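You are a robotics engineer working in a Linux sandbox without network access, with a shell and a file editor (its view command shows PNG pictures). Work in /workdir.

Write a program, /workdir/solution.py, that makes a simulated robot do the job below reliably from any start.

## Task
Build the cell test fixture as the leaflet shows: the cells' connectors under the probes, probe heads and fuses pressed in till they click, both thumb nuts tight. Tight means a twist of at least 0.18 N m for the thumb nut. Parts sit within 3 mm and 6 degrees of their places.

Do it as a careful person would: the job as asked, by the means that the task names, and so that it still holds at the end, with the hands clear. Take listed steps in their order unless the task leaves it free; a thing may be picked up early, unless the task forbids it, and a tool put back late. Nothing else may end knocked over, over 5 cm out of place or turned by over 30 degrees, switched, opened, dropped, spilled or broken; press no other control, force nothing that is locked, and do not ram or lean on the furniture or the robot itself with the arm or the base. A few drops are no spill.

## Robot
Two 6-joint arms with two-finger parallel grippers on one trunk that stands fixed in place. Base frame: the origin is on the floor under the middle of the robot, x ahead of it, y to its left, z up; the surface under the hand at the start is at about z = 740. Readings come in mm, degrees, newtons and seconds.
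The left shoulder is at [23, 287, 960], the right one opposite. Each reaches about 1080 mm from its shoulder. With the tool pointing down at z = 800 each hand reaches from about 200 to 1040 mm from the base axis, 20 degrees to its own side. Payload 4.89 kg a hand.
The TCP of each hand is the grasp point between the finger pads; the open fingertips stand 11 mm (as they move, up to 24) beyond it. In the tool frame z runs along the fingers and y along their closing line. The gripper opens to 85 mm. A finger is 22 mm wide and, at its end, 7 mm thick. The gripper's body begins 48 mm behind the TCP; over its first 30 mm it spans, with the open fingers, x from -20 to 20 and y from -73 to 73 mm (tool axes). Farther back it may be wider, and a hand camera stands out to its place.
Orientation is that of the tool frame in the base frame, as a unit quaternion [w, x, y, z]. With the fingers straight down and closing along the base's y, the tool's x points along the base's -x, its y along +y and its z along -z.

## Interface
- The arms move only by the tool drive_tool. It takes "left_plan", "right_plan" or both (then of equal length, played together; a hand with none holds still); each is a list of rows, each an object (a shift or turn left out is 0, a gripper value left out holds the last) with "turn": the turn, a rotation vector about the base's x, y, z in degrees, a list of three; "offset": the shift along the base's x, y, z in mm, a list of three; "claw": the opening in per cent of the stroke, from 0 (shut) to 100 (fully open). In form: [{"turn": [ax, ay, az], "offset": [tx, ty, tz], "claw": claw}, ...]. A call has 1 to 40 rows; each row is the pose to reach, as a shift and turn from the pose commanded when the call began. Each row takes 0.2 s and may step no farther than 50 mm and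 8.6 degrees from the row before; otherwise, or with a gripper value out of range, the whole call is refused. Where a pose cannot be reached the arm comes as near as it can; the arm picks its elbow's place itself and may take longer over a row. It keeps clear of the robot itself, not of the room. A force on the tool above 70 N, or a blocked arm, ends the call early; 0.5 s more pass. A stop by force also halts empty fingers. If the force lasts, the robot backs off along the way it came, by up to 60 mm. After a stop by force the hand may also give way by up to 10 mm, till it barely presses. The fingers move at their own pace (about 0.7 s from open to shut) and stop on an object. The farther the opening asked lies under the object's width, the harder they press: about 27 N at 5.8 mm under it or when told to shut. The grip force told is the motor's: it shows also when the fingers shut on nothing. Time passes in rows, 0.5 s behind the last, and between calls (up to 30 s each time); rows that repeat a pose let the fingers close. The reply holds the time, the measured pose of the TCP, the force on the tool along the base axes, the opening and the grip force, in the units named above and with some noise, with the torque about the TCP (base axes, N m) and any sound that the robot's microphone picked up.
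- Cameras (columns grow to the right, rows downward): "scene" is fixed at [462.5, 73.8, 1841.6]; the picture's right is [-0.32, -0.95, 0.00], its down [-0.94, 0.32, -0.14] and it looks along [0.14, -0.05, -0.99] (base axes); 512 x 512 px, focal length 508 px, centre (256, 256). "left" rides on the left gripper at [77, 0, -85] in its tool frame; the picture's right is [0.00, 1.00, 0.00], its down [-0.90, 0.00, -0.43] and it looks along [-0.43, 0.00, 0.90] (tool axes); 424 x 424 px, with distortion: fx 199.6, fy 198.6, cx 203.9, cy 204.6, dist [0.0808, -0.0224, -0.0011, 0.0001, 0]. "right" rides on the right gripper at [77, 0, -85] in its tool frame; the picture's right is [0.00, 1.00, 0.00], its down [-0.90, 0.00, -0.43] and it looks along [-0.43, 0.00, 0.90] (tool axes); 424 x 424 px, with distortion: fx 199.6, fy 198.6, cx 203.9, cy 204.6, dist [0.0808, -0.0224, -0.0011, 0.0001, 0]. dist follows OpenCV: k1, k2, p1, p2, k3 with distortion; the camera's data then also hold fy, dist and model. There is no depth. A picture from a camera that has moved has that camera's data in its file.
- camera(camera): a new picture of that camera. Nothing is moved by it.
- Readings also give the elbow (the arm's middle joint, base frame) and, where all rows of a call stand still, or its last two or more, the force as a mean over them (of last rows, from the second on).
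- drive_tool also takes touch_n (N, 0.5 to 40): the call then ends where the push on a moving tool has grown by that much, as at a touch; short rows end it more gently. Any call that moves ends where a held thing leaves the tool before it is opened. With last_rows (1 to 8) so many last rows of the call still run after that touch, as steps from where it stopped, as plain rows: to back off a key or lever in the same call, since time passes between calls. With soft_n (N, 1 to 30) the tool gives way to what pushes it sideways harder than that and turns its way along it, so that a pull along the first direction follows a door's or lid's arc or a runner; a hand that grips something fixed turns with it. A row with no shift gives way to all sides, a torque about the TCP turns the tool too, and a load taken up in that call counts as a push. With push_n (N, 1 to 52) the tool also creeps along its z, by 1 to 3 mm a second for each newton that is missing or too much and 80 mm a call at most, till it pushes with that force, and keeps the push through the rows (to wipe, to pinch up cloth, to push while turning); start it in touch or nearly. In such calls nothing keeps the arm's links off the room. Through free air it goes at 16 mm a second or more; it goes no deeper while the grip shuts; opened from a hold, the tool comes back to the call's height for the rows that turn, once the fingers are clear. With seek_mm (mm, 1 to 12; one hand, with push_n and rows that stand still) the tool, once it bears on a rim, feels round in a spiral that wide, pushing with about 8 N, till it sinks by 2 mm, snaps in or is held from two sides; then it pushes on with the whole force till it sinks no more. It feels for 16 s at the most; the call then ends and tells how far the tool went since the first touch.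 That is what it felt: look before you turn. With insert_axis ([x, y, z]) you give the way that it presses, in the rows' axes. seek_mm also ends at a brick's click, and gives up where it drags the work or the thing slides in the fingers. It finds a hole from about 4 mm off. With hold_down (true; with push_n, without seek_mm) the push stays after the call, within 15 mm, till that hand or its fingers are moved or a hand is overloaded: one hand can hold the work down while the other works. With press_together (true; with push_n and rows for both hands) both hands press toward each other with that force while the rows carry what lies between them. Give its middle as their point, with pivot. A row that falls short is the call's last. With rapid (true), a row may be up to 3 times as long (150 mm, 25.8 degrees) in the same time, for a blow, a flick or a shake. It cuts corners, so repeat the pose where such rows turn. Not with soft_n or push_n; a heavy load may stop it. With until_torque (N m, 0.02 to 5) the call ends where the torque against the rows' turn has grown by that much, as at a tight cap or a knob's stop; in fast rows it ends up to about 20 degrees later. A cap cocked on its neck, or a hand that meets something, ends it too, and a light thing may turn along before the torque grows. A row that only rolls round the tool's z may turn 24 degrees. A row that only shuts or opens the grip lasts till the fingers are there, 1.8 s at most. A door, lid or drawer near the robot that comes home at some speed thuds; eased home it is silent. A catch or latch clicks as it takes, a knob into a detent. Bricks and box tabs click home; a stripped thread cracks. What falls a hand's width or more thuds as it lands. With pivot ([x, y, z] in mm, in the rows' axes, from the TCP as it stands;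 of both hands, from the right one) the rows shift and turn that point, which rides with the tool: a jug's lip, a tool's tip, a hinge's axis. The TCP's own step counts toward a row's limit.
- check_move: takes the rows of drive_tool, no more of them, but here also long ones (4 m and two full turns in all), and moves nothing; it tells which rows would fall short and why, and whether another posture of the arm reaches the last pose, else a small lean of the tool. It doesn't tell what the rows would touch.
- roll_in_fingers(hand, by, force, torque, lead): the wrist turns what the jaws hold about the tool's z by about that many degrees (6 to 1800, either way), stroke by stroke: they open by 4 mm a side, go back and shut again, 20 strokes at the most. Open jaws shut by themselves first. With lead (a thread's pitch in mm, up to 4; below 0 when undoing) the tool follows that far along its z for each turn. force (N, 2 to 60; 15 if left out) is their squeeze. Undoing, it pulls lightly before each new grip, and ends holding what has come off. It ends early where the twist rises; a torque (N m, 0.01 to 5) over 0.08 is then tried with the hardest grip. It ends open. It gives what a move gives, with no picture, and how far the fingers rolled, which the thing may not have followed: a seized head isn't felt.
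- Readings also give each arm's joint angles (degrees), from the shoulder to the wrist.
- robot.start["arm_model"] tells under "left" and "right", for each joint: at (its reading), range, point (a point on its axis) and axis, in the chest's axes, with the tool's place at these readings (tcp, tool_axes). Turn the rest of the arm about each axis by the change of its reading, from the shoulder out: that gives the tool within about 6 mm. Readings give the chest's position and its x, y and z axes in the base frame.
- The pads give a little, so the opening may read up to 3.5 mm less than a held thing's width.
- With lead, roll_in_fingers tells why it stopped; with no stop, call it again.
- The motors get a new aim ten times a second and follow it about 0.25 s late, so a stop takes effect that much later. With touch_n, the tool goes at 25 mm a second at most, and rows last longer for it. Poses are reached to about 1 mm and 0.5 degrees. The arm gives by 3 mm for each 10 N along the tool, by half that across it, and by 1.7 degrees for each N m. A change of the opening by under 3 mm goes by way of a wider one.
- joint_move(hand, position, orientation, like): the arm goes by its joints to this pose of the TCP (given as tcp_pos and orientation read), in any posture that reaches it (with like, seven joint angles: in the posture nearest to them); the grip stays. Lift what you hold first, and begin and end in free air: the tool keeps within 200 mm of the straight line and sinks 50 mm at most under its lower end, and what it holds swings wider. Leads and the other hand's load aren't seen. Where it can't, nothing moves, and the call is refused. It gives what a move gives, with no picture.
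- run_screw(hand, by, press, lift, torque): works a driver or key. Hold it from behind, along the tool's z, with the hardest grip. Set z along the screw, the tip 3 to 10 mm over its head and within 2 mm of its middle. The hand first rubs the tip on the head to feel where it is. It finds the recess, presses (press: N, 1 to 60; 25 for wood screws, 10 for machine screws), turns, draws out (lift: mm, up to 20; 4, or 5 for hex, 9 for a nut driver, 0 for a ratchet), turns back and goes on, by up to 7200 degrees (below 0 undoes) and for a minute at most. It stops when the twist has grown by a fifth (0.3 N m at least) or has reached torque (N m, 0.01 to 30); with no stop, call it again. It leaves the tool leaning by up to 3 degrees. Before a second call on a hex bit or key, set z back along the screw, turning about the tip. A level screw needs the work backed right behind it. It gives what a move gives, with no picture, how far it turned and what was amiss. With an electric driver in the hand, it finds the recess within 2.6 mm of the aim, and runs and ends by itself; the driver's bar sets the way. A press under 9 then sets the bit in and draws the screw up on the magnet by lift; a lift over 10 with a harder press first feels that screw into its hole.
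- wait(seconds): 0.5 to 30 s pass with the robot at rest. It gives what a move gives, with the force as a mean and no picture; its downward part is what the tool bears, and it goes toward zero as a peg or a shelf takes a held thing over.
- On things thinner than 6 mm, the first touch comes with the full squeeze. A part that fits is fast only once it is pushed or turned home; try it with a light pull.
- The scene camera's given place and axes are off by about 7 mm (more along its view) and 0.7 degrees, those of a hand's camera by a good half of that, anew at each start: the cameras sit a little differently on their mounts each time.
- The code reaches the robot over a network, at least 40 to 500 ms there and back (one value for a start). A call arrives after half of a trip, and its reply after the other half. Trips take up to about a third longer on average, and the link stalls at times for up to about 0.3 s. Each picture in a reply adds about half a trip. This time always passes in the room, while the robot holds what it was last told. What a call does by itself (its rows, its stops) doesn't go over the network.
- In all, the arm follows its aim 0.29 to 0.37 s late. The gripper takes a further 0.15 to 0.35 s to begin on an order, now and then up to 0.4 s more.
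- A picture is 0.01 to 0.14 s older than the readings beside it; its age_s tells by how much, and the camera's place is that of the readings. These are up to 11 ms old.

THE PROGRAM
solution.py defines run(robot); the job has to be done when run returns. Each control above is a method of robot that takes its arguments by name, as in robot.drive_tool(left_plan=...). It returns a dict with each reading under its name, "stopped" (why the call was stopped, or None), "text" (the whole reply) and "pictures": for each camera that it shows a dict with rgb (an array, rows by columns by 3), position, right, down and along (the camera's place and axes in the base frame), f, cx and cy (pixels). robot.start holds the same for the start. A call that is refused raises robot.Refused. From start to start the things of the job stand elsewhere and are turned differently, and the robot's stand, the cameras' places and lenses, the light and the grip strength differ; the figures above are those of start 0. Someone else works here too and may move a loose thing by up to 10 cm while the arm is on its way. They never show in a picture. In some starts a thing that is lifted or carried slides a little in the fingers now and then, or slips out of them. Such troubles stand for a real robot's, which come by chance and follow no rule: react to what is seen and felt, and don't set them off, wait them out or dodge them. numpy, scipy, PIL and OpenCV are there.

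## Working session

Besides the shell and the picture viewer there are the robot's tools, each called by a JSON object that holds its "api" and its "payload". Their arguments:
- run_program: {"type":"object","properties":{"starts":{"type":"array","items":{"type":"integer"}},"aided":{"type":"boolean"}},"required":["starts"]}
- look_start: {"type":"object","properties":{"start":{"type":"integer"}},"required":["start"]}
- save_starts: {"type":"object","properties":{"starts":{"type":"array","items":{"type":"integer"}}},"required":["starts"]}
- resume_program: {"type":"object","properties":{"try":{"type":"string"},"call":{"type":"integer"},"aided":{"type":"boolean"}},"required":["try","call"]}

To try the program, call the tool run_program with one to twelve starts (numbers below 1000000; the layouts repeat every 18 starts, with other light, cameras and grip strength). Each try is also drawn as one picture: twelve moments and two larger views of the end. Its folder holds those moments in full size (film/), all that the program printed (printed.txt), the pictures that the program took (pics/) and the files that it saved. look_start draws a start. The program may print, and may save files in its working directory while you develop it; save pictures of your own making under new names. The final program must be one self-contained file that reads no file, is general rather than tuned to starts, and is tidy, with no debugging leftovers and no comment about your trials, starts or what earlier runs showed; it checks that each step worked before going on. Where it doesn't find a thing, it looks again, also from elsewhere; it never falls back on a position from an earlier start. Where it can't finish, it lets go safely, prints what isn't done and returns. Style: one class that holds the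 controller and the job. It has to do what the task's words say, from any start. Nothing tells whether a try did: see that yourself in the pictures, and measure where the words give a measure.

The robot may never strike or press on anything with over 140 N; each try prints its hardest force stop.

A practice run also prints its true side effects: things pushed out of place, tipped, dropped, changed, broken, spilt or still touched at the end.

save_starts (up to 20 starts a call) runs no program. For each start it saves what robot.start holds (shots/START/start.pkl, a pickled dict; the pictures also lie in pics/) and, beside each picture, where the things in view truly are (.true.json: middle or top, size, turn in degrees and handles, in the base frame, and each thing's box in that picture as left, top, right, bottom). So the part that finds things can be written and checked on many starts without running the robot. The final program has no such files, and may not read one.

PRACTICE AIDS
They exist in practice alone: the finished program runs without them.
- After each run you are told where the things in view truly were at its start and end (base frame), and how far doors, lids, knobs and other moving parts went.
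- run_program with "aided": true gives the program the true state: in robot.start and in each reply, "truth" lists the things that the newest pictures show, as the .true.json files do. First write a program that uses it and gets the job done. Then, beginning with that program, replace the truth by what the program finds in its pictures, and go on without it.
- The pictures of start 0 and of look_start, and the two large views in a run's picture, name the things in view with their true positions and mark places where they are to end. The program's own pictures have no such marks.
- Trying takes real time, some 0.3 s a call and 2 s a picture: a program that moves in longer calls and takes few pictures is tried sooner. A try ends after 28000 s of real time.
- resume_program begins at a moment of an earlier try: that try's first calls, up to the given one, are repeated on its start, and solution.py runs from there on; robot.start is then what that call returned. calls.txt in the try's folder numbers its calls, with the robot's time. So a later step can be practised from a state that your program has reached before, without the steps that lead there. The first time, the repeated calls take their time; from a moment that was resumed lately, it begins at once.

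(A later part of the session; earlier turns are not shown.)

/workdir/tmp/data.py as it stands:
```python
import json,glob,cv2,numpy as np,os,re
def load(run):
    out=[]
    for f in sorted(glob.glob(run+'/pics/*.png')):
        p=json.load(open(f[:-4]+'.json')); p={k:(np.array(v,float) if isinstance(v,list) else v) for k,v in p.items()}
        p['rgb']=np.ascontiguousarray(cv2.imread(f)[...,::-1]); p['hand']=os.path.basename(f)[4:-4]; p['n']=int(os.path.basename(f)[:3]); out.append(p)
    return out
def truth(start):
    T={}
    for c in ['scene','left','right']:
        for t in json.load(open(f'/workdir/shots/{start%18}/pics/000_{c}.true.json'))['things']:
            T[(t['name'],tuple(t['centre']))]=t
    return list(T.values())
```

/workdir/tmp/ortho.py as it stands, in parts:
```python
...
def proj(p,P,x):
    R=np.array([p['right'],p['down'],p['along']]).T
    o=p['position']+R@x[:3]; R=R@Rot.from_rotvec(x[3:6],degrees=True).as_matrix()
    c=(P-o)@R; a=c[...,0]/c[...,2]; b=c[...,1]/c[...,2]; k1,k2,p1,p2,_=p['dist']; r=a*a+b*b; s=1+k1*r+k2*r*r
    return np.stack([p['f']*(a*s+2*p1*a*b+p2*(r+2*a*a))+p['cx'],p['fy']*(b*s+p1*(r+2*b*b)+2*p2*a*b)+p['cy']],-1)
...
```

View /workdir/tmp/a.png

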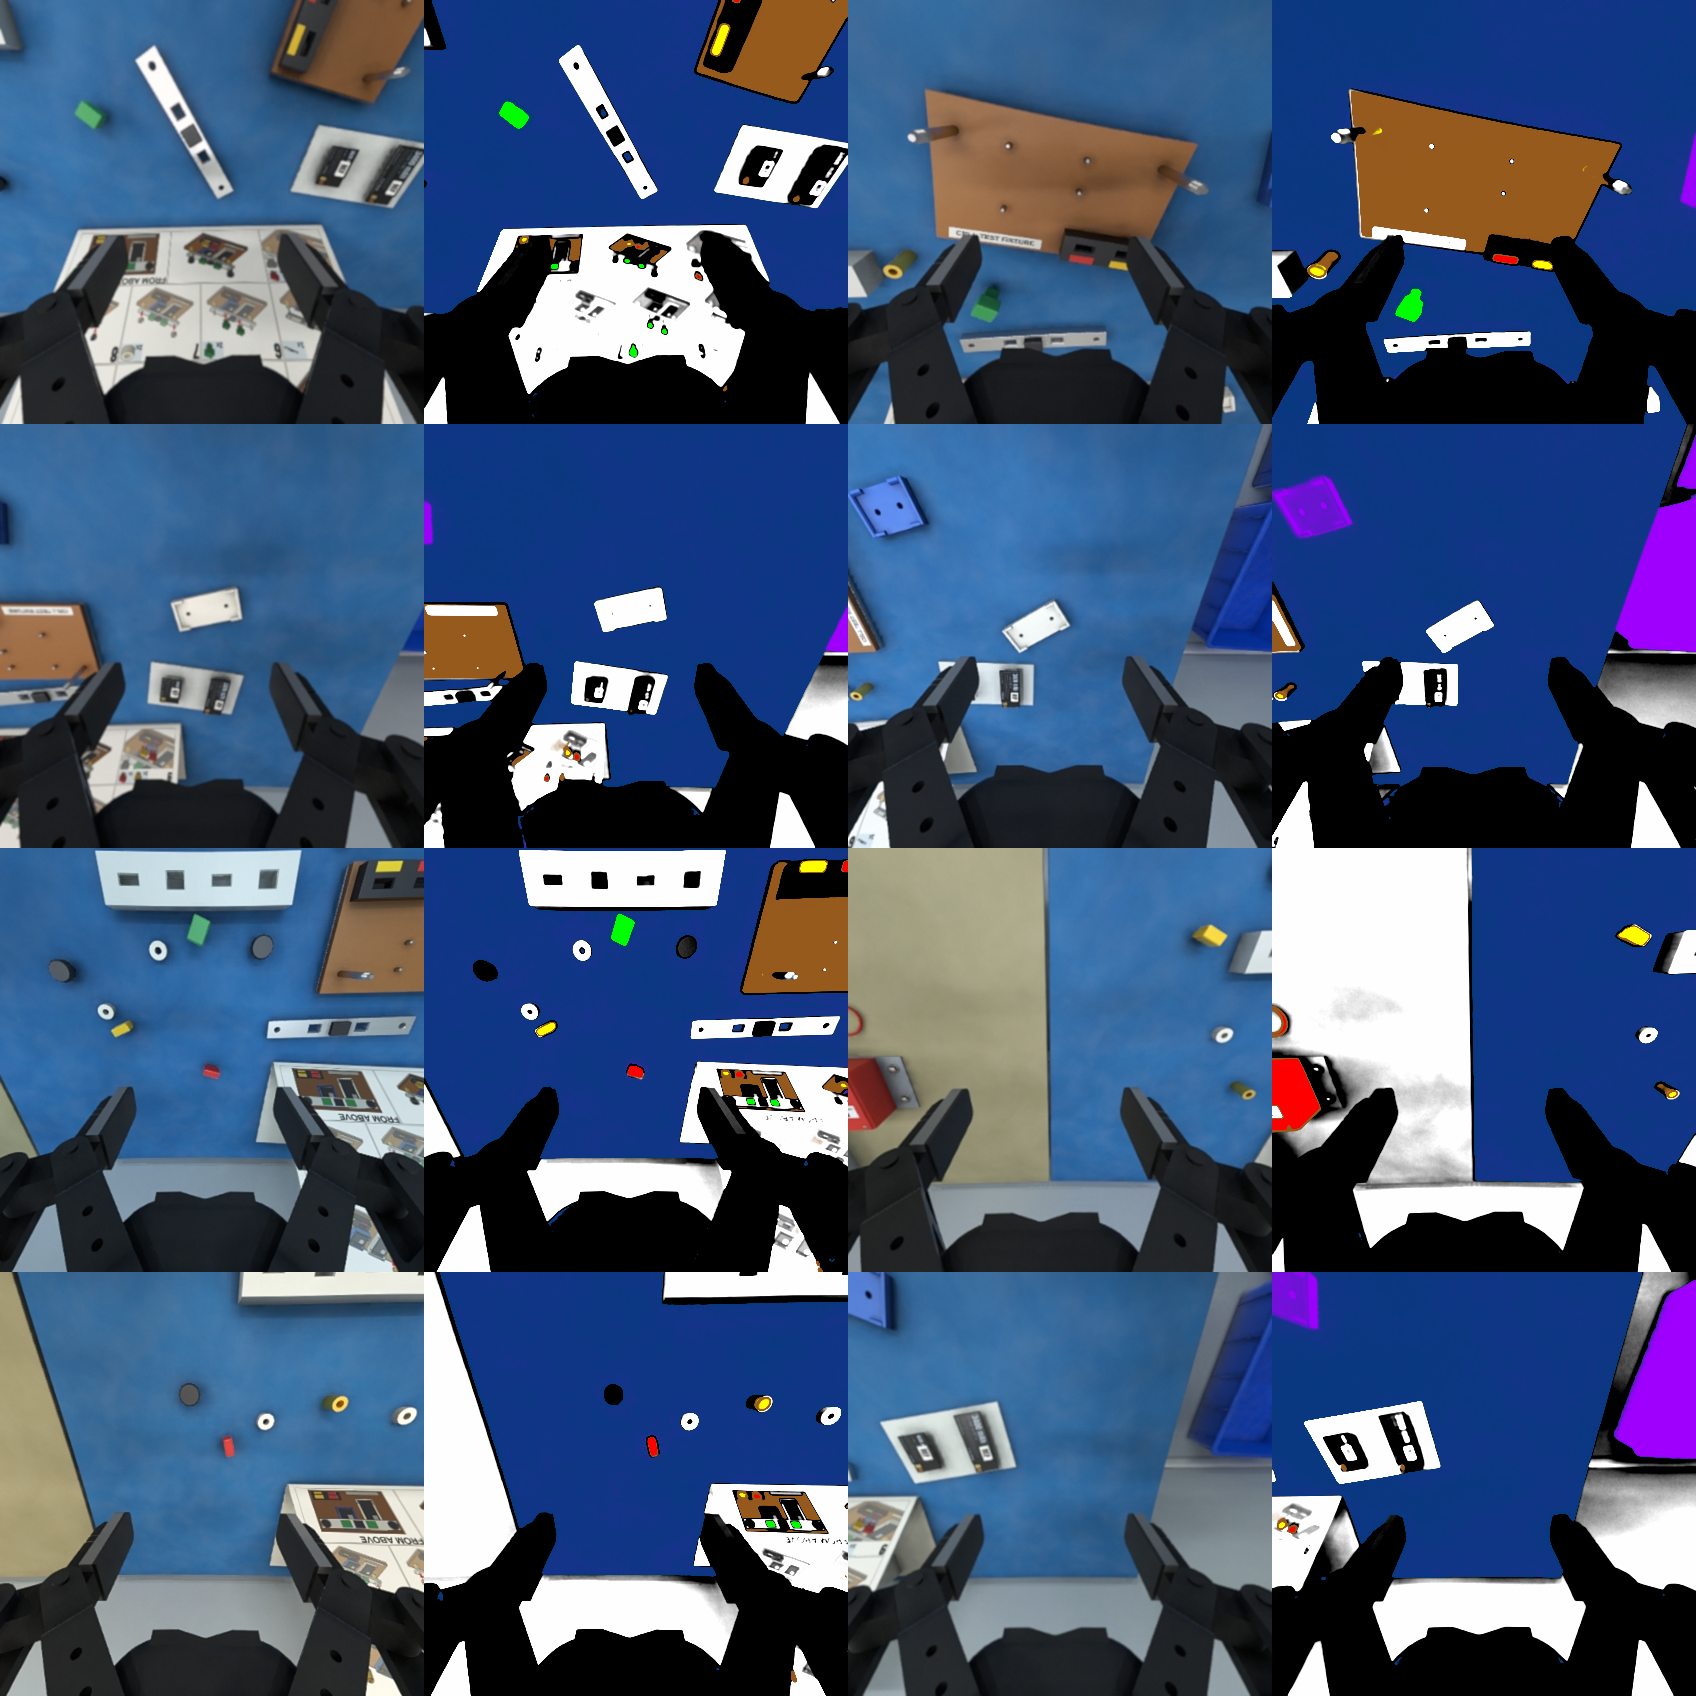

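```bash
cd /workdir && python3 -c "import scipy,cv2,numpy,sys; print(scipy.__version__,cv2.__version__,numpy.__version__,sys.version)"
cat > src/a_geometry.py <<'E'
"""Builds the cell test fixture with two arms, guided by their hand cameras and force readings.

Lengths are in mm and angles in degrees. A pose is a 4 x 4 matrix. A thing's own frame has its
origin in the middle of its underside.
"""
from collections import namedtuple
from itertools import product
from types import SimpleNamespace

import cv2
import numpy as np
from scipy.ndimage import map_coordinates
from scipy.spatial.transform import Rotation

# ---------------------------------------------------------------- poses


def shift(x=0.0, y=0.0, z=0.0):
    pose = np.eye(4)
    pose[:3, 3] = x, y, z
    return pose


def turn(x=0.0, y=0.0, z=0.0):
    pose = np.eye(4)
    pose[:3, :3] = cv2.Rodrigues(np.radians([x, y, z], dtype=float))[0]
    return pose


def motion(values):
    return shift(*values[:3]) @ turn(*values[3:6])


def inverse(pose):
    return np.linalg.inv(pose)


def carry(pose, points):
    return np.asarray(points) @ pose[:3, :3].T + pose[:3, 3]


def turn_between(start, end):
    return Rotation.from_matrix(end[:3, :3] @ start[:3, :3].T).as_rotvec(degrees=True)


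def between(start, end, share):
    pose = turn(*share * turn_between(start, end)) @ start
    pose[:3, 3] = start[:3, 3] + share * (end - start)[:3, 3]
    return pose


def yaw_of(pose):
    return np.degrees(np.arctan2(pose[1, 0], pose[0, 0]))


def tilt_of(axis):
    return np.degrees(np.arccos(np.clip(axis[2], -1, 1)))


def length(vector):
    return np.linalg.norm(vector, axis=-1)


def wrapped(angle):
    return (angle + 180.0) % 360.0 - 180.0


# ---------------------------------------------------------------- shapes
# A shape is a list of upright blocks. A block with no height is a mark on a surface.

Block = namedtuple("Block", "round x y wide deep foot top tone")


def box(x, y, wide, deep, foot, top, tone=None):
    return Block(False, x, y, wide, deep, foot, top, tone)


def disc(x, y, across, foot, top, tone=None):
    return Block(True, x, y, across, across, foot, top, tone)


def solids(blocks):
    return [block for block in blocks if block.top > block.foot]


def skin(block, step):
    """Points all over a block's surface, at most step apart."""
    size = np.array([block.wide, block.deep, block.top - block.foot])
    counts = np.maximum(np.ceil(size / step).astype(int) + 1, [5, 5, 2] if block.round else 2)
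    unit = np.array(list(product(*(np.linspace(-1, 1, count) for count in counts))))
    unit = unit[np.abs(unit).max(1) == 1]
    if block.round:
        flat = unit[:, :2]
        flat *= (np.abs(flat).max(1) / np.maximum(length(flat), 1e-9))[:, None]
    return unit * size / 2 + [block.x, block.y, (block.top + block.foot) / 2]


def distance(blocks, points):
    """How near the points come to a shape; below zero where one lies inside."""
    nearest = np.inf
    for block in solids(blocks):
        half = np.array([block.wide, block.deep, block.top - block.foot]) / 2
        offset = np.abs(points - [block.x, block.y, (block.top + block.foot) / 2])
        if block.round:
            offset[:, 0], offset[:, 1] = length(offset[:, :2]), 0
        beyond = offset - half
        gaps = length(np.maximum(beyond, 0)) + np.minimum(beyond.max(1), 0)
        nearest = gaps.min(initial=nearest)
    return nearest


def joined(pairs):
    return tuple(np.concatenate(column) for column in zip(*pairs))


def line(start, end, step):
    """Points along a straight edge, clear of its ends, and the way that it runs at each."""
    span = length(end - start)
    count = max(1, int((span - 1.5) / step))
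    share = (0.75 + (np.arange(count) + 0.5) / count * (span - 1.5)) / span
    return start + share[:, None] * (end - start), np.tile((end - start) / span, (count, 1))


def rim(block, z, step):
    """Points round a block at height z, and the way that the edge runs at each."""
    a, b = block.wide / 2, block.deep / 2
    if block.round:
        angle = np.linspace(0, 2 * np.pi, max(12, int(2 * np.pi * a / step)), endpoint=False)
        flat = a * np.c_[np.cos(angle), np.sin(angle)]
        ways = np.c_[-np.sin(angle), np.cos(angle), 0 * angle]
        return np.c_[flat + [block.x, block.y], 0 * angle + z], ways
    corners = np.array([[-a, -b, 0], [a, -b, 0], [a, b, 0], [-a, b, 0]]) + [block.x, block.y, z]
    return joined(line(p, q, step) for p, q in zip(corners, np.roll(corners, -1, 0)))


def edges(blocks, eye, step, sides):
    """The edges of a shape for a camera at eye: all tops and, with sides, flanks and feet."""
    found = []
    for block in blocks:
        found.append(rim(block, block.top, step))
        if not sides or block.top - block.foot < 4:
            continue
        found.append(rim(block, block.foot, step))
        if block.round:
            away = eye[:2] - [block.x, block.y]
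            spread = np.arccos(min(1.0, block.wide / 2 / max(length(away), 1e-6)))
            angle = np.arctan2(away[1], away[0]) + np.array([spread, -spread])
            uprights = block.wide / 2 * np.c_[np.cos(angle), np.sin(angle)]
        else:
            uprights = np.array(list(product((-0.5, 0.5), repeat=2))) * [block.wide, block.deep]
        for x, y in uprights + [block.x, block.y]:
            found.append(line(np.array([x, y, block.foot]), np.array([x, y, block.top]), step))
    return joined(found)


def hidden(points, eye, blocks, margin):
    """Which points lie behind one of the blocks, these grown by margin, as seen from eye."""
    ray = eye - points
    ray[np.abs(ray) < 1e-9] = 1e-9
    result = np.zeros(len(points), bool)
    for block in solids(blocks):
        half = np.array([block.wide, block.deep, block.top - block.foot]) / 2 + margin
        start = points - [block.x, block.y, (block.top + block.foot) / 2]
        one, two = (-half - start) / ray, (half - start) / ray
        enter, leave = np.minimum(one, two), np.maximum(one, two)
        if block.round:
            square = (ray[:, :2] ** 2).sum(1)
            middle = -(ray[:, :2] * start[:, :2]).sum(1) / square
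            inside = middle ** 2 - ((start[:, :2] ** 2).sum(1) - half[0] ** 2) / square
            span = np.sign(inside) * np.sqrt(np.abs(inside))
            enter[:, :2], leave[:, :2] = (middle - span)[:, None], (middle + span)[:, None]
        result |= np.maximum(enter.max(1), 0) < np.minimum(leave.min(1), 1)
    return result
E
cat > src/b_parts.py <<'E'
# ---------------------------------------------------------------- the fixture and its parts

PLATE = 18.0
POST_X, POST_Y, POST_TOP = 90.0, 42.5, 72.0
WINDOW_X = 34.0
SOCKET_XS, SOCKET_Y, SOCKET_TOP = (40.0, 82.0), -44.5, 33.0
NEST_FLOOR = 9.0
CELL_REST_TOP = 14.0
SIGNS = (1, -1)


def make_kind(name, blocks, symmetry, grips=(), low=1.5, small=False):
    """A kind of thing.

    symmetry: the turn after which it looks the same, 0 if it is round.
    grips: for each axis that the fingers may close along, (its direction, the width there).
    low: how far above its underside the fingertips have to stay.
    """
    body = np.concatenate([skin(block, 6) for block in solids(blocks)])
    return SimpleNamespace(
        name=name, blocks=blocks, symmetry=symmetry, grips=grips, low=low, small=small, body=body,
        height=body[:, 2].max(), radius=length(body[:, :2]).max())


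def nest_kind(name, deep, hole_y, tone):
    wide, wall, corner, top = 48.6, 3.3, 17, 14
    blocks = [box(0, 0, wide, deep, 0, NEST_FLOOR, tone)]
    for end in SIGNS:
        blocks += [box(0, end * (deep - wall) / 2, wide, wall, NEST_FLOOR, top, tone),
                   disc(0, end * hole_y, 6.5, NEST_FLOOR, NEST_FLOOR)]
        blocks += [box(side * (wide - wall) / 2, end * (deep - corner) / 2, wall, corner,
                       NEST_FLOOR, top, tone) for side in SIGNS]
    return make_kind(name, blocks, 180, [(0, wide)])


def cell_kind(name, long, wide):
    blocks = [box(0, 0, long, wide, 0, 5, "dark"), box(long / 2 - 28.8, 8, 21.4, 13.5, 5, 5, "white")]
    return make_kind(name, blocks, 360, [(90, wide)], low=0)


def fuse_kind(tone):
    blocks = [box(0, 0, 26, 12, 12, 30, tone), box(0, 0, 20, 8, 0, 12, tone)]
    return make_kind(tone + " fuse", blocks, 180, [(90, 12), (0, 26)], low=15, small=True)


BASE = make_kind("base", [
    box(0, 0, 219.6, 134.7, 0, PLATE, "brown"),
    box(-50, -58.5, 95.6, 12.3, PLATE, PLATE, "white"),
    box(61, -47.5, 86, 30, PLATE, SOCKET_TOP, "dark"),
    *(box(x, SOCKET_Y, 20.8, 8.8, SOCKET_TOP, SOCKET_TOP) for x in SOCKET_XS),
    *(box(x, -58.1, 24.2, 8.3, SOCKET_TOP, SOCKET_TOP, tone)
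      for x, tone in zip(SOCKET_XS, ("red", "yellow"))),
    *(disc(side * POST_X, POST_Y, 4, PLATE, POST_TOP) for side in SIGNS),
    *(disc(x, y, 3, PLATE, 24.7) for x, y in ((-45, 39.5), (-45, -20.5), (22.6, 39.5), (22.6, 9.5))),
], 360)
LONG_NEST = nest_kind("long nest", 99.6, 30, "white")
SHORT_NEST = nest_kind("short nest", 69.4, 15, "violet")
LONG_CELL = cell_kind("long cell", 88, 37)
SHORT_CELL = cell_kind("short cell", 58, 38)
SLEEVE = make_kind("sleeve", [disc(0, 0, 18, 0, 26, "brass"), disc(0, 0, 8.6, 26, 26, "bore")],
                   0, [(90, 18)], low=12, small=True)
BAR = make_kind("bar", [
    box(0, 0, 208.2, 28.3, 0, 10, "white"), box(0, 0, 25, 21, 10, 18, "dark"),
    *(disc(side * POST_X, 0, 8.7, 10, 10) for side in SIGNS),
    *(box(side * WINDOW_X, 0, 18.5, 13, 10, 10, "gap") for side in SIGNS),
], 180, [(90, 28)])
HEAD = make_kind("probe head", [
    box(0, 0, 26, 20, 22, 38, "green"), box(0, 0, 17.5, 12, 5, 22, "green"), box(0, 0, 6, 2, 0, 5),
], 180, [(90, 20), (0, 26)], low=25, small=True)
BUSH = make_kind("bush", [disc(0, 0, 22, 0, 10, "white"), disc(0, 0, 8.6, 10, 10, "gap")],
                 0, [(90, 22)], small=True)
NUT = make_kind("thumb nut", [disc(0, 0, 28, 9, 21, "dark"), disc(0, 0, 17, 0, 9, "dark")],
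                0, [(90, 28)], low=8, small=True)
RED_FUSE, YELLOW_FUSE = fuse_kind("red"), fuse_kind("yellow")
HOLDER = make_kind("parts holder", [
    box(0, 0, 210, 44, 0, 26, "white"),
    *(box(x, 0, 19, 14, 26, 26, "gap") for x in (-75, 25)),
    *(box(x, 0, 21, 9, 26, 26, "gap") for x in (-25, 75)),
], 360)
CELL_REST = make_kind("cell rest", [box(0, 0, 170, 100, 0, 4, "white")], 180)
LEAFLET = make_kind("leaflet", [
    box(15, 0, 30, 420, 0, 0, "white"), box(-10, 0, 16, 420, 0, 0, "table"),
    *(box(4, side * 225, 16, 24, 0, 0, "table") for side in SIGNS),
    *(box(4, side * 195, 8, 24, 0, 0, "white") for side in SIGNS),
    *(box((193 + x) / 2, 0, 193 - x, 420, x * 1.73, x * 1.73 + 26.5) for x in np.arange(10) * 15.3),
], 360)

# ---------------------------------------------------------------- the hands

DOWN = turn(y=180)
PAD_HALF = 11.0


def fingertip(opening):
    """How far the fingertips stand beyond the TCP at this opening."""
    return np.interp(opening, [0, 12, 28, 48, 66, 85], [23.8, 24.2, 23.8, 21.1, 17.2, 10.6])


def hand_shape(opening):
    """The gripper in its tool frame, without the camera."""
    tip, half = fingertip(opening), opening / 2
    blocks = [box(0, 0, 62, 76, -135, -48)]
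    for side in SIGNS:
        blocks += [box(0, side * (half + inner + outer - half * 0) / 1, 1, 1, 0, 0)
                   for inner, outer in ()]
        for wide, inner, outer, start, end in (
                (22, half, half + 7.5, 0, 19), (22, half, half + 13, 19, 38),
                (28, half, half + 22, 36, 44), (28, half, half + 31, 44, 62),
                (40, half - 4, half + 12, 40, 62), (40, 0, half / 2 + 45, 62, 100)):
            blocks.append(box(0, side * (inner + outer) / 2, wide, outer - inner,
                              tip - end, tip - start))
    return blocks


CAMERA_SHAPE = [box(66, 0, 76, 50, -125, -68), disc(0, 0, 100, -290, -130)]
E
python3 - <<'E'
s=open('/workdir/src/b_parts.py').read()
s=s.replace("""        blocks += [box(0, side * (half + inner + outer - half * 0) / 1, 1, 1, 0, 0)
                   for inner, outer in ()]
""","")
open('/workdir/src/b_parts.py','w').write(s)
E
cat > src/c_vision.py <<'E'
# ---------------------------------------------------------------- pictures

SWATCHES = {"table": (52, 103, 155), "violet": (62, 106, 196), "brown": (150, 108, 73),
            "green": (77, 168, 102), "red": (208, 68, 66), "yellow": (230, 200, 75),
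            "white": (150, 150, 150)}
BLENDS = {"brass": {"yellow": 1, "brown": 1, "white": 0.3}, "bore": {"brown": 1, "dark": 1}}
UNSEEN = 0.3


def chroma(colours):
    logs = np.log(colours / colours.mean(-1, keepdims=True) + 0.1)
    return logs - logs.mean(-1, keepdims=True)


def tones_of(rgb):
    """Each pixel's share in each tone, with the table's blue as the measure of light and cast."""
    rgb = cv2.GaussianBlur(rgb, (0, 0), 0.6) + 1
    red, green, blue = np.moveaxis(rgb, -1, 0)
    table = rgb[(blue > 1.25 * green) & (green > 1.4 * red) & (blue > 60)]
    if len(table) > 3000:
        rgb = rgb * SWATCHES["table"] / np.median(table, 0)
    swatches = chroma(np.array(list(SWATCHES.values())) + 4.0)
    apart = ((chroma(rgb + 4)[..., None, :] - swatches) ** 2).sum(-1)
    shares = np.exp((apart.min(-1, keepdims=True) - apart) / 0.008)
    tones = dict(zip(SWATCHES, np.moveaxis(shares / shares.sum(-1, keepdims=True), -1, 0)))
    light = np.clip((rgb.mean(-1) - 105) / 30, 0, 1)
    tones["dark"], tones["white"] = tones["white"] * (1 - light), tones["white"] * light
    for name, blend in BLENDS.items():
        tones[name] = sum(share * tones[tone] for tone, share in blend.items())
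    return {name: shares.astype(np.float32) for name, shares in tones.items()}


def make_view(picture, mount, blockers):
    """A picture with its camera. mount corrects the camera's given pose; blockers hide things."""
    given = np.eye(4)
    axes = np.array([picture["right"], picture["down"], picture["along"]], float).T
    given[:3, :3], given[:3, 3] = Rotation.from_matrix(axes).as_matrix(), picture["position"]
    rgb = np.asarray(picture["rgb"], np.float32)
    return SimpleNamespace(
        rgb=rgb, tones=tones_of(rgb), given=given, mount=mount, blockers=blockers,
        focal=np.array([picture["f"], picture.get("fy", picture["f"])]),
        centre=np.array([picture["cx"], picture["cy"]]), dist=picture.get("dist", np.zeros(5)))


def camera_pose(view, mount=None):
    return view.given @ motion(view.mount if mount is None else mount)


def project(view, points, mount=None):
    local = carry(inverse(camera_pose(view, mount)), points)
    depth = np.maximum(local[..., 2], 1.0)
    a, b = np.clip(local[..., 0] / depth, -1.5, 1.5), np.clip(local[..., 1] / depth, -1.5, 1.5)
    k1, k2, p1, p2 = view.dist[:4]
    square = a * a + b * b
    scale = 1 + k1 * square + k2 * square * square
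    return view.centre + view.focal * np.stack(
        [a * scale + 2 * p1 * a * b + p2 * (square + 2 * a * a),
         b * scale + 2 * p2 * a * b + p1 * (square + 2 * b * b)], -1)


def fill(canvas, pixels, value):
    outline = cv2.convexHull(np.round(pixels * 16).astype(np.int32))
    cv2.fillConvexPoly(canvas, outline, value, shift=4)


def free_pixels(view, blockers):
    """The part of a picture that neither the hand nor one of the blockers covers."""
    free = np.ones(view.rgb.shape[:2], np.float32)
    for blocks, pose in [*view.blockers, *blockers]:
        for block in solids(blocks):
            fill(free, project(view, carry(pose, skin(block, 60))), 0)
    return cv2.erode(free, np.ones((3, 3)))


# ---------------------------------------------------------------- finding things by their tones


def ground(views, tones, blockers, middle, span, pitch):
    """Maps of the tones on a level square round middle, as the nearest views show them."""
    steps = np.arange(-(span // pitch), span // pitch + 1) * pitch
    spots = np.dstack([*np.meshgrid(steps, steps), np.zeros((len(steps),) * 2)]) + middle
    total = np.full(spots.shape[:2], 1e-6, np.float32)
    maps = {tone: UNSEEN * total for tone in tones}
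    for view in views:
        pixels = project(view, spots).astype(np.float32)
        away = spots - camera_pose(view)[:3, 3]
        weight = cv2.remap(free_pixels(view, blockers), pixels, None, cv2.INTER_NEAREST)
        weight *= (away[..., 2] / length(away)) ** 8
        total += weight
        for tone in tones:
            maps[tone] += weight * cv2.remap(view.tones[tone], pixels, None, cv2.INTER_LINEAR)
    return spots, {tone: shares / total for tone, shares in maps.items()}


def stencils(kind, pose, eye, pitch):
    """For each tone, the weights that score a thing at this pose on the level z = 0.

    Its own tones count for it, and its main tone counts against it just outside its outline.
    """
    blocks = [block for block in kind.blocks if block.tone]
    bodies = [carry(pose, skin(block, 60)) for block in blocks]
    shadows = [(eye + (body - eye) * eye[2] / (eye[2] - body[:, 2:]))[:, :2] for body in bodies]
    fine = pitch / 3
    half = int((max(np.abs(shadow).max() for shadow in shadows) + 9) / pitch)
    size = 2 * half + 1
    labels = np.full((3 * size,) * 2, 255, np.uint8)
    for index in np.argsort([body[:, 2].max() + 0.01 * number * pose[2, 2]
                             for number, body in enumerate(bodies)]):
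        fill(labels, shadows[index] / fine + 3 * half + 1, int(index))
    outside = cv2.distanceTransform((labels == 255).astype(np.uint8), cv2.DIST_L2, 3) * fine
    against = (outside > 1) & (outside < 6)
    weights = {}
    for index, block in enumerate(blocks):
        area = labels == index
        if block.tone == "gap":
            against |= area
        else:
            weights[block.tone] = weights.get(block.tone, 0) + area / np.sqrt(area.sum() + 1)
    total = sum(weight.sum() for weight in weights.values())
    weights[blocks[0].tone] -= against * total / against.sum()
    return {tone: 9 * cv2.resize(weight / total, (size, size), interpolation=cv2.INTER_AREA)
            for tone, weight in weights.items()}


def search(kind, stance, views, blockers, middle, span, yaws=None):
    """The best score (1 at most) and pose of a thing that rests within span of middle.

    stance is how it rests, as its pose on the level of middle when it is not turned.
    """
    upright = stance[2, 2] > 0.9
    pitch = max(1.0, span / 300, kind.radius / 40)
    if yaws is None:
        period = kind.symmetry if upright else 360
        yaws = np.arange(0, max(period, 1), min(15, 80 * pitch / kind.radius))
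    first = carry(stance, skin(next(block for block in kind.blocks if block.tone), 60))
    level = middle + [0, 0, first[:, 2].max()]
    eye = camera_pose(views[0])[:3, 3] - level if len(views) == 1 else np.array([0, 0, 1e4])
    tones = {block.tone for block in kind.blocks} - {None, "gap"}
    spots, maps = ground(views, tones, blockers, level, span + kind.radius + 10, pitch)
    beyond = np.abs(spots - level).max(-1) > span
    best = -np.inf, None
    for yaw in yaws:
        pose = shift(z=middle[2] - level[2]) @ turn(z=yaw) @ stance
        scores = sum(cv2.filter2D(maps[tone], -1, weights)
                     for tone, weights in stencils(kind, pose, eye, pitch).items())
        scores[beyond] = -1
        place = np.unravel_index(scores.argmax(), scores.shape)
        if scores[place] > best[0]:
            best = scores[place], shift(*spots[place]) @ pose
    return best


# ---------------------------------------------------------------- measuring things by their edges


def trace(view, kind, pose, reach, blockers):
    """Looks for a thing's edges within reach pixels of where they are expected."""
    eye = camera_pose(view)[:3, 3]
    own_eye = carry(inverse(pose), eye)
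    step = max(1.0, 2 * length(own_eye) / view.focal[0])
    points, ways = edges(kind.blocks, own_eye, step, kind.small)
    placed = carry(pose, points)
    pixels = project(view, placed)
    seen = ~hidden(points, own_eye, kind.blocks, -0.05)
    seen &= ((pixels > reach + 3) & (pixels < view.rgb.shape[0] - reach - 4)).all(1)
    for blocks, where in [*view.blockers, *blockers]:
        back = inverse(where)
        seen &= ~hidden(carry(back, placed), carry(back, eye), blocks, 0.5)
    along = project(view, carry(pose, points + 0.1 * ways)) - pixels
    seen &= length(along) > 0.03 * view.focal[0] / length(placed - eye)
    points, pixels, along = points[seen], pixels[seen], along[seen]
    normals = along[:, ::-1] * [1, -1] / length(along)[:, None]
    steps = np.arange(-reach - 1, reach + 1.01, 0.25)
    spots = pixels[:, None] + steps[:, None] * normals[:, None]
    colours = np.stack([map_coordinates(view.rgb[..., channel], spots.T[::-1], order=1).T
                        for channel in range(3)], -1)
    slope = length(colours[:, 6:] - colours[:, :-6]) / 1.5
    before, middle, after = slope[:, :-2], slope[:, 1:-1], slope[:, 2:]
    offsets = steps[4:-4]
    merit = np.where((middle >= before) & (middle > after) & (middle > 6),
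                     np.sqrt(middle) * np.exp(-(offsets / reach) ** 2), 0)
    best = np.arange(len(points)), merit.argmax(1)
    bend = np.minimum(before[best] - 2 * middle[best] + after[best], -1e-6)
    offset = offsets[best[1]] + 0.125 * (before[best] - after[best]) / bend
    met = merit[best] > 0
    return SimpleNamespace(
        view=view, sought=len(points), points=points[met], normals=normals[met],
        pixels=(pixels + offset[:, None] * normals)[met],
        weights=np.minimum(middle[best] / 40, 1)[met])


def misses(traced, pose, mount=None):
    """How many pixels each traced edge point lies from the thing at this pose."""
    expected = project(traced.view, carry(pose, traced.points), mount)
    return ((expected - traced.pixels) * traced.normals).sum(1)


def slopes(function, values):
    """A function's result and its Jacobian at values."""
    result = function(values)
    return result, np.array([(function(values + nudge) - result) / 1e-3
                             for nudge in 1e-3 * np.eye(len(values))]).T


def fit(kind, pose, views, blockers, spread, reaches=(4, 3, 2, 1.5), axes=np.eye(4)):
    """Moves a pose till the thing's edges lie on those seen; also gives the share that does.

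    spread is how far it may be off: three shifts and three turns, along the given axes.
    """
    frame = axes.copy()
    frame[:3, 3] = carry(pose, [0, 0, kind.height / 2])
    own = inverse(frame) @ pose
    doubt = np.diag(1 / np.square(np.maximum(spread, 1e-3)))
    change = np.zeros(6)
    for reach in reaches:
        traces = [trace(view, kind, frame @ motion(change) @ own, reach, blockers) for view in views]
        for _ in range(3):
            errors, jacobian = slopes(lambda values: np.concatenate(
                [misses(traced, frame @ motion(values) @ own) for traced in traces]), change)
            weights = np.concatenate([traced.weights for traced in traces])
            weighted = jacobian.T * weights / (1 + (4 * errors / reach) ** 2)
            change -= np.linalg.solve(weighted @ jacobian + doubt, weighted @ errors + doubt @ change)
    support = np.sum(np.abs(errors) < 0.8) / max(sum(traced.sought for traced in traces), 20)
    return frame @ motion(change) @ own, support


def fit_mount(things, views):
    """Corrects the mount that the views share by things that lie flat on known levels."""
    mount = views[0].mount
    for reach in (9, 7, 5, 4, 3, 2, 2, 1.5):
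        traces = [[trace(view, thing.kind, thing.pose, reach, shapes_of(things, thing))
                   for view in views] for thing in things]
        for _ in range(3):
            doubt = 1 / np.square([4, 4, 4, 0.5, 0.5, 0.5] + [10, 10, 5] * len(things))
            normal, gradient = np.diag(doubt), doubt * np.pad(mount, (0, 3 * len(things)))
            for index, thing in enumerate(things):
                errors, jacobian = slopes(lambda values: np.concatenate(
                    [misses(traced, slid(thing.pose, values[6:]), values[:6])
                     for traced in traces[index]]), np.pad(mount, (0, 3)))
                weights = np.concatenate([traced.weights for traced in traces[index]])
                weighted = jacobian.T * weights / (1 + (4 * errors / reach) ** 2)
                unknowns = np.r_[:6, 6 + 3 * index:9 + 3 * index]
                normal[np.ix_(unknowns, unknowns)] += weighted @ jacobian
                gradient[unknowns] += weighted @ errors
            change = -np.linalg.solve(normal, gradient)
            mount += change[:6]
            for thing, values in zip(things, change[6:].reshape(-1, 3)):
                thing.pose = slid(thing.pose, values)


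def slid(pose, values):
    return pose @ shift(*values[:2]) @ turn(z=values[2])


def shapes_of(things, *but):
    return [(thing.kind.blocks, thing.pose) for thing in things
            if thing.pose is not None and not any(thing is other for other in but)]
E
cat > tmp/lib.py <<'E'
import sys,pickle,time; sys.path[:0]=['/workdir/tmp']
import glob as _g
exec('\n\n'.join(open(f).read() for f in sorted(_g.glob('/workdir/src/*.py'))))
from data import *
CAM=np.array([[0,-.9031,-.4295,77],[1,0,0,0],[0,-.4295,.9031,-85],[0,0,0,1.]])
def mk(p,mount,w=85):
    v=make_view(p,mount,[]); v.tool=v.given@inverse(CAM); v.blockers=[(hand_shape(w),v.tool)]; return v
def sheet(ims,n,out='/workdir/tmp/a.png'):
    h=max(i.shape[0] for i in ims); w=max(i.shape[1] for i in ims)
    ims=[np.pad(i,((0,h-i.shape[0]),(0,w-i.shape[1]),(0,0))) for i in ims]
    while len(ims)%n: ims.append(np.zeros_like(ims[0]))
    cv2.imwrite(out,np.vstack([np.hstack(ims[i:i+n]) for i in range(0,len(ims),n)]).astype(np.uint8)[...,::-1])
def draw(view,tr,pose,z=4,pad=8):
    uv=project(view,carry(pose,tr.points)); lo=np.maximum(uv.min(0)-pad,0).astype(int); hi=(uv.max(0)+pad).astype(int)
    im=cv2.resize(view.rgb[lo[1]:hi[1],lo[0]:hi[0]].astype(np.uint8),None,fx=z,fy=z,interpolation=cv2.INTER_CUBIC)
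    for a,b in zip(uv,tr.pixels):
        cv2.circle(im,tuple(((b-lo+.5)*z-.5).round().astype(int).tolist()),1,(255,0,0),-1)
        cv2.circle(im,tuple(((a-lo+.5)*z-.5).round().astype(int).tolist()),1,(0,255,0),-1)
    return im
NAMES={'base':'fixture base','long nest':'long cell nest','short nest':'short cell nest','long cell':'long reference cell','short cell':'short reference cell','sleeve':'spacer sleeve','bar':'probe bar','bush':'clamp bush','red fuse':'red fuse plug','yellow fuse':'yellow fuse plug'}
E
cat > tmp/t_mask.py <<'E'
from lib import *
M=pickle.load(open('tmp/mounts.pkl','rb')); ims=[]
def ov(v):
    f=free_pixels(v,[]); im=v.rgb.copy()**.7*5; e=cv2.morphologyEx(f,cv2.MORPH_GRADIENT,np.ones((2,2)))>0; im[e]=(255,0,0); return np.clip(im,0,255)[180:]
for s in (18,21,23):
    p=[p for p in load(f'runs/008_start{s}') if p['hand']=='left'][1]; ims.append(ov(mk(p,M[s])))
L=pickle.load(open('runs/007_start4/log.pkl','rb'))
ims.append(ov(mk(L[0],M[4],0)))
for i,w in((1,20),(9,28)): ims.append(ov(mk(L[i],np.zeros(6),w)))
sheet([cv2.resize(i,None,fx=1.5,fy=1.5) for i in ims],3)
E
python3 tmp/t_mask.py
```

```text
1.16.1 4.12.0 2.3.5 3.13.15 (main, Aug  5 2026, 12:25:43) [GCC 15.3.0]
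```

View /workdir/tmp/a.png

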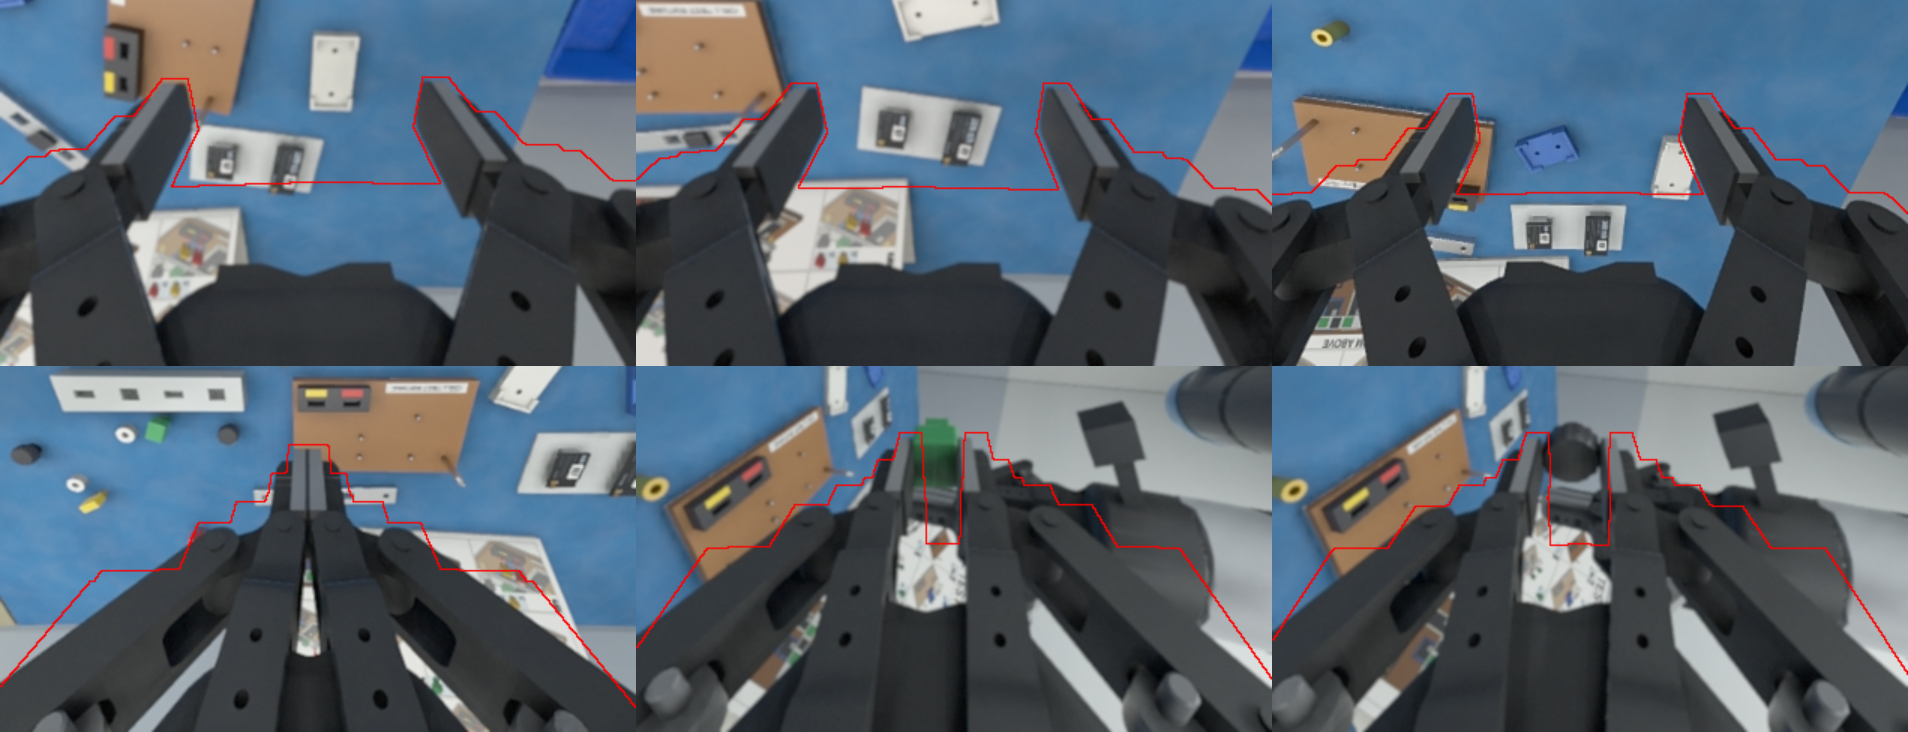

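```bash
cd /workdir && python3 - <<'E'
s=open('src/b_parts.py').read()
s=s.replace("blocks = [box(0, 0, 62, 76, -135, -48)]","blocks = [disc(0, 0, 76, -135, -68)]")
open('src/b_parts.py','w').write(s)
E
cat > tmp/t_find.py <<'E'
from lib import *
ORDER=[LEAFLET,BASE,HOLDER,LONG_CELL,SHORT_CELL,CELL_REST,BAR,LONG_NEST,SHORT_NEST,HEAD,HEAD,RED_FUSE,YELLOW_FUSE,SLEEVE,SLEEVE,NUT,NUT,BUSH,BUSH]
for s in map(int,sys.argv[1:]):
    P=[p for p in load(f'runs/008_start{s}') if p['n']>3]
    V=[mk(p,np.zeros(6)) for h in ('left','right') for p in [q for q in P if q['hand']==h][:4]]
    found=[]; T=truth(s); t0=time.time(); out=[]
    for k in ORDER:
        lvl=740+(14 if 'cell' in k.name and 'rest' not in k.name else 0)
        sc,pose=search(k,np.eye(4),V,found,np.array([720,0,lvl]),640,np.arange(-50,50,1.5) if k is LEAFLET else None)
        found.append((k.blocks,pose))
        c=[t for t in T if t['name']==NAMES.get(k.name,k.name)]
        if c:
            t=min(c,key=lambda t:length(np.array(t['centre'][:2])-pose[:2,3]))
            e=f"{length(np.array(t['centre'][:2])-pose[:2,3]):.0f}"+(f"/{wrapped((yaw_of(pose)-t['yaw'])*360/k.symmetry)*k.symmetry/360:.0f}" if k.symmetry else '')
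        else: e=f'({pose[0,3]:.0f},{pose[1,3]:.0f},{yaw_of(pose):.0f})'
        out.append(f'{k.name} {sc:.2f} {e}')
    print(s,f'{time.time()-t0:.0f}s','; '.join(out))
E
(python3 tmp/t_find.py 18 19 20 21 22 > tmp/o1 2>&1 & python3 tmp/t_find.py 23 24 25 26 > tmp/o2 2>&1; wait); cat tmp/o1 tmp/o2
```

```text
18 57s leaflet 0.57 (913,121,1); base 0.71 10/0; parts holder 0.73 (645,-188,-90); long cell 0.73 7/-2; short cell 0.63 8/1; cell rest 0.60 (811,360,80); bar 0.70 9/0; long nest 0.83 8/1; short nest 0.46 8/-1; probe head 0.86 5/4; probe head 0.86 7/4; red fuse 0.80 8/2; yellow fuse 0.74 6/-7; sleeve 0.59 8; sleeve 0.59 6; thumb nut 0.82 7; thumb nut 0.81 6; bush 0.68 5; bush 0.63 8
19 59s leaflet 0.54 (863,200,8); base 0.73 3/0; parts holder 0.74 (752,-185,-90); long cell 0.63 4/-0; short cell 0.51 495/-147; cell rest 0.44 (469,-587,0); bar 0.26 204/-78; long nest 0.49 485/67; short nest 0.39 3/1; probe head 0.73 1/-88; probe head 0.71 5/3; red fuse 0.58 2/-19; yellow fuse 0.67 5/-1; sleeve 0.48 151; sleeve 0.48 4; thumb nut 0.85 4; thumb nut 0.46 269; bush 0.75 4; bush 0.74 5
20 58s leaflet 0.58 (834,36,-14); base 0.72 5/0; parts holder 0.85 (696,-83,-90); long cell 0.79 5/1; short cell 0.73 6/2; cell rest 0.58 (868,414,94); bar 0.32 405/20; long nest 0.86 2/-1; short nest 0.37 22/39; probe head 0.89 4/1; probe head 0.21 8/88; red fuse 0.53 4/3; yellow fuse 0.74 7/7; sleeve 0.59 6; sleeve 0.57 6; thumb nut 0.86 3; thumb nut 0.43 524; bush 0.80 3; bush 0.40 407
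21 62s leaflet 0.58 (855,171,1); base 0.73 4/0; parts holder 0.71 (597,-137,-90); long cell 0.75 4/0; short cell 0.48 707/-79; cell rest 0.72 (757,409,80); bar 0.80 4/1; long nest 0.77 4/-1; short nest 0.50 3/-2; probe head 0.88 3/-2; probe head 0.86 3/-1; red fuse 0.69 4/3; yellow fuse 0.70 5/-1; sleeve 0.60 5; sleeve 0.59 4; thumb nut 0.84 3; thumb nut 0.81 5; bush 0.75 3; bush 0.61 2
22 61s leaflet 0.55 (891,200,-4); base 0.65 3/0; parts holder 0.68 (653,-137,-90); long cell 0.73 2/3; short cell 0.50 563/-90; cell rest 0.67 (759,436,92); bar 0.78 2/1; long nest 0.68 1/2; short nest 0.51 5/-0; probe head 0.75 3/-1; probe head 0.60 4/-13; red fuse 0.67 5/-13; yellow fuse 0.52 5/-8; sleeve 0.58 3; sleeve 0.44 3; thumb nut 0.75 2; thumb nut 0.69 3; bush 0.80 3; bush 0.71 2
23 58s leaflet 0.52 (905,542,-0); base 0.73 9/0; parts holder 0.64 (744,-91,-90); long cell 0.43 296/-30; short cell 0.45 294/-9; cell rest 0.44 (466,-491,0); bar 0.68 6/0; long nest 0.83 8/0; short nest 0.47 6/-2; probe head 0.57 10/1; probe head 0.52 1/19; red fuse 0.40 3/-6; yellow fuse 0.48 7/-4; sleeve 0.54 3; sleeve 0.53 317; thumb nut 0.81 7; thumb nut 0.66 8; bush 0.65 5; bush 0.55 6
24 60s leaflet 0.59 (905,-78,-0); base 0.73 1/-2; parts holder 0.86 (648,-284,-90); long cell 0.50 91/1; short cell 0.46 423/-86; cell rest 0.60 (821,251,88); bar 0.79 2/0; long nest 0.81 5/-0; short nest 0.43 3/2; probe head 0.85 1/1; probe head 0.80 2/1; red fuse 0.68 3/-2; yellow fuse 0.62 4/-10; sleeve 0.68 2; sleeve 0.52 4; thumb nut 0.79 2; thumb nut 0.77 2; bush 0.78 1; bush 0.78 2
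25 57s leaflet 0.56 (727,-157,-8); base 0.80 3/-0; parts holder 0.81 (599,-236,-90); long cell 0.45 890/-85; short cell 0.57 6/3; cell rest 0.68 (752,306,86); bar 0.23 554/-83; long nest 0.85 6/-0; short nest 0.50 5/1; probe head 0.86 1/-2; probe head 0.42 383/-13; red fuse 0.57 3/-1; yellow fuse 0.26 413/41; sleeve 0.57 5; sleeve 0.57 433; thumb nut 0.72 2; thumb nut 0.47 419; bush 0.75 1; bush 0.43 303
26 63s leaflet 0.56 (920,-14,1); base 0.70 6/1; parts holder 0.80 (653,-290,-90); long cell 0.52 87/1; short cell 0.46 75/-178; cell rest 0.55 (828,279,100); bar 0.65 1/2; long nest 0.75 2/-2; short nest 0.42 1/4; probe head 0.85 8/3; probe head 0.73 4/-8; red fuse 0.67 6/1; yellow fuse 0.66 6/2; sleeve 0.57 5; sleeve 0.47 5; thumb nut 0.81 5; thumb nut 0.80 5; bush 0.83 7; bush 0.36 17
```

```bash
cd /workdir && cat > tmp/t_mos.py <<'E'
from lib import *
PAL=dict(table=(0,60,120),violet=(160,0,255),brown=(150,90,30),green=(0,255,0),red=(255,0,0),yellow=(255,255,0),white=(255,255,255),dark=(0,0,0))
ims=[]
for s in map(int,sys.argv[1:]):
    P=[p for p in load(f'runs/008_start{s}') if p['n']>3]
    V=[mk(p,np.zeros(6)) for h in ('left','right') for p in [q for q in P if q['hand']==h][:4]]
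    for v in V:
        for i in range(3): v.tones[i]=v.rgb[...,i].copy()
    sp,m=ground(V,list(PAL)+[0,1,2],[],np.array([720,0,750]),680,2.2)
    a=np.dstack([m[i] for i in range(3)]); b=sum(m[t][...,None]*np.array(c) for t,c in PAL.items())
    ims.append(np.vstack([np.clip(x,0,255).transpose(1,0,2)[::-1,::-1][40:-130] for x in (a,b)]))
sheet(ims,3)
E
python3 tmp/t_mos.py 19 23 25; python3 - <<'E'
import sys; sys.path.insert(0,'/workdir/tmp')
from data import *
for s in range(18): print(s,[(t['name'],t['centre'],t['yaw'],t['size']) for t in truth(s) if 'leaf' in t['name'] or 'rest' in t['name']],end=' ')
E
```

```text
0 [] 1 [] 2 [] 3 [] 4 [] 5 [] 6 [] 7 [] 8 [] 9 [] 10 [] 11 [] 12 [] 13 [] 14 [] 15 [] 16 [] 17 [] 
```

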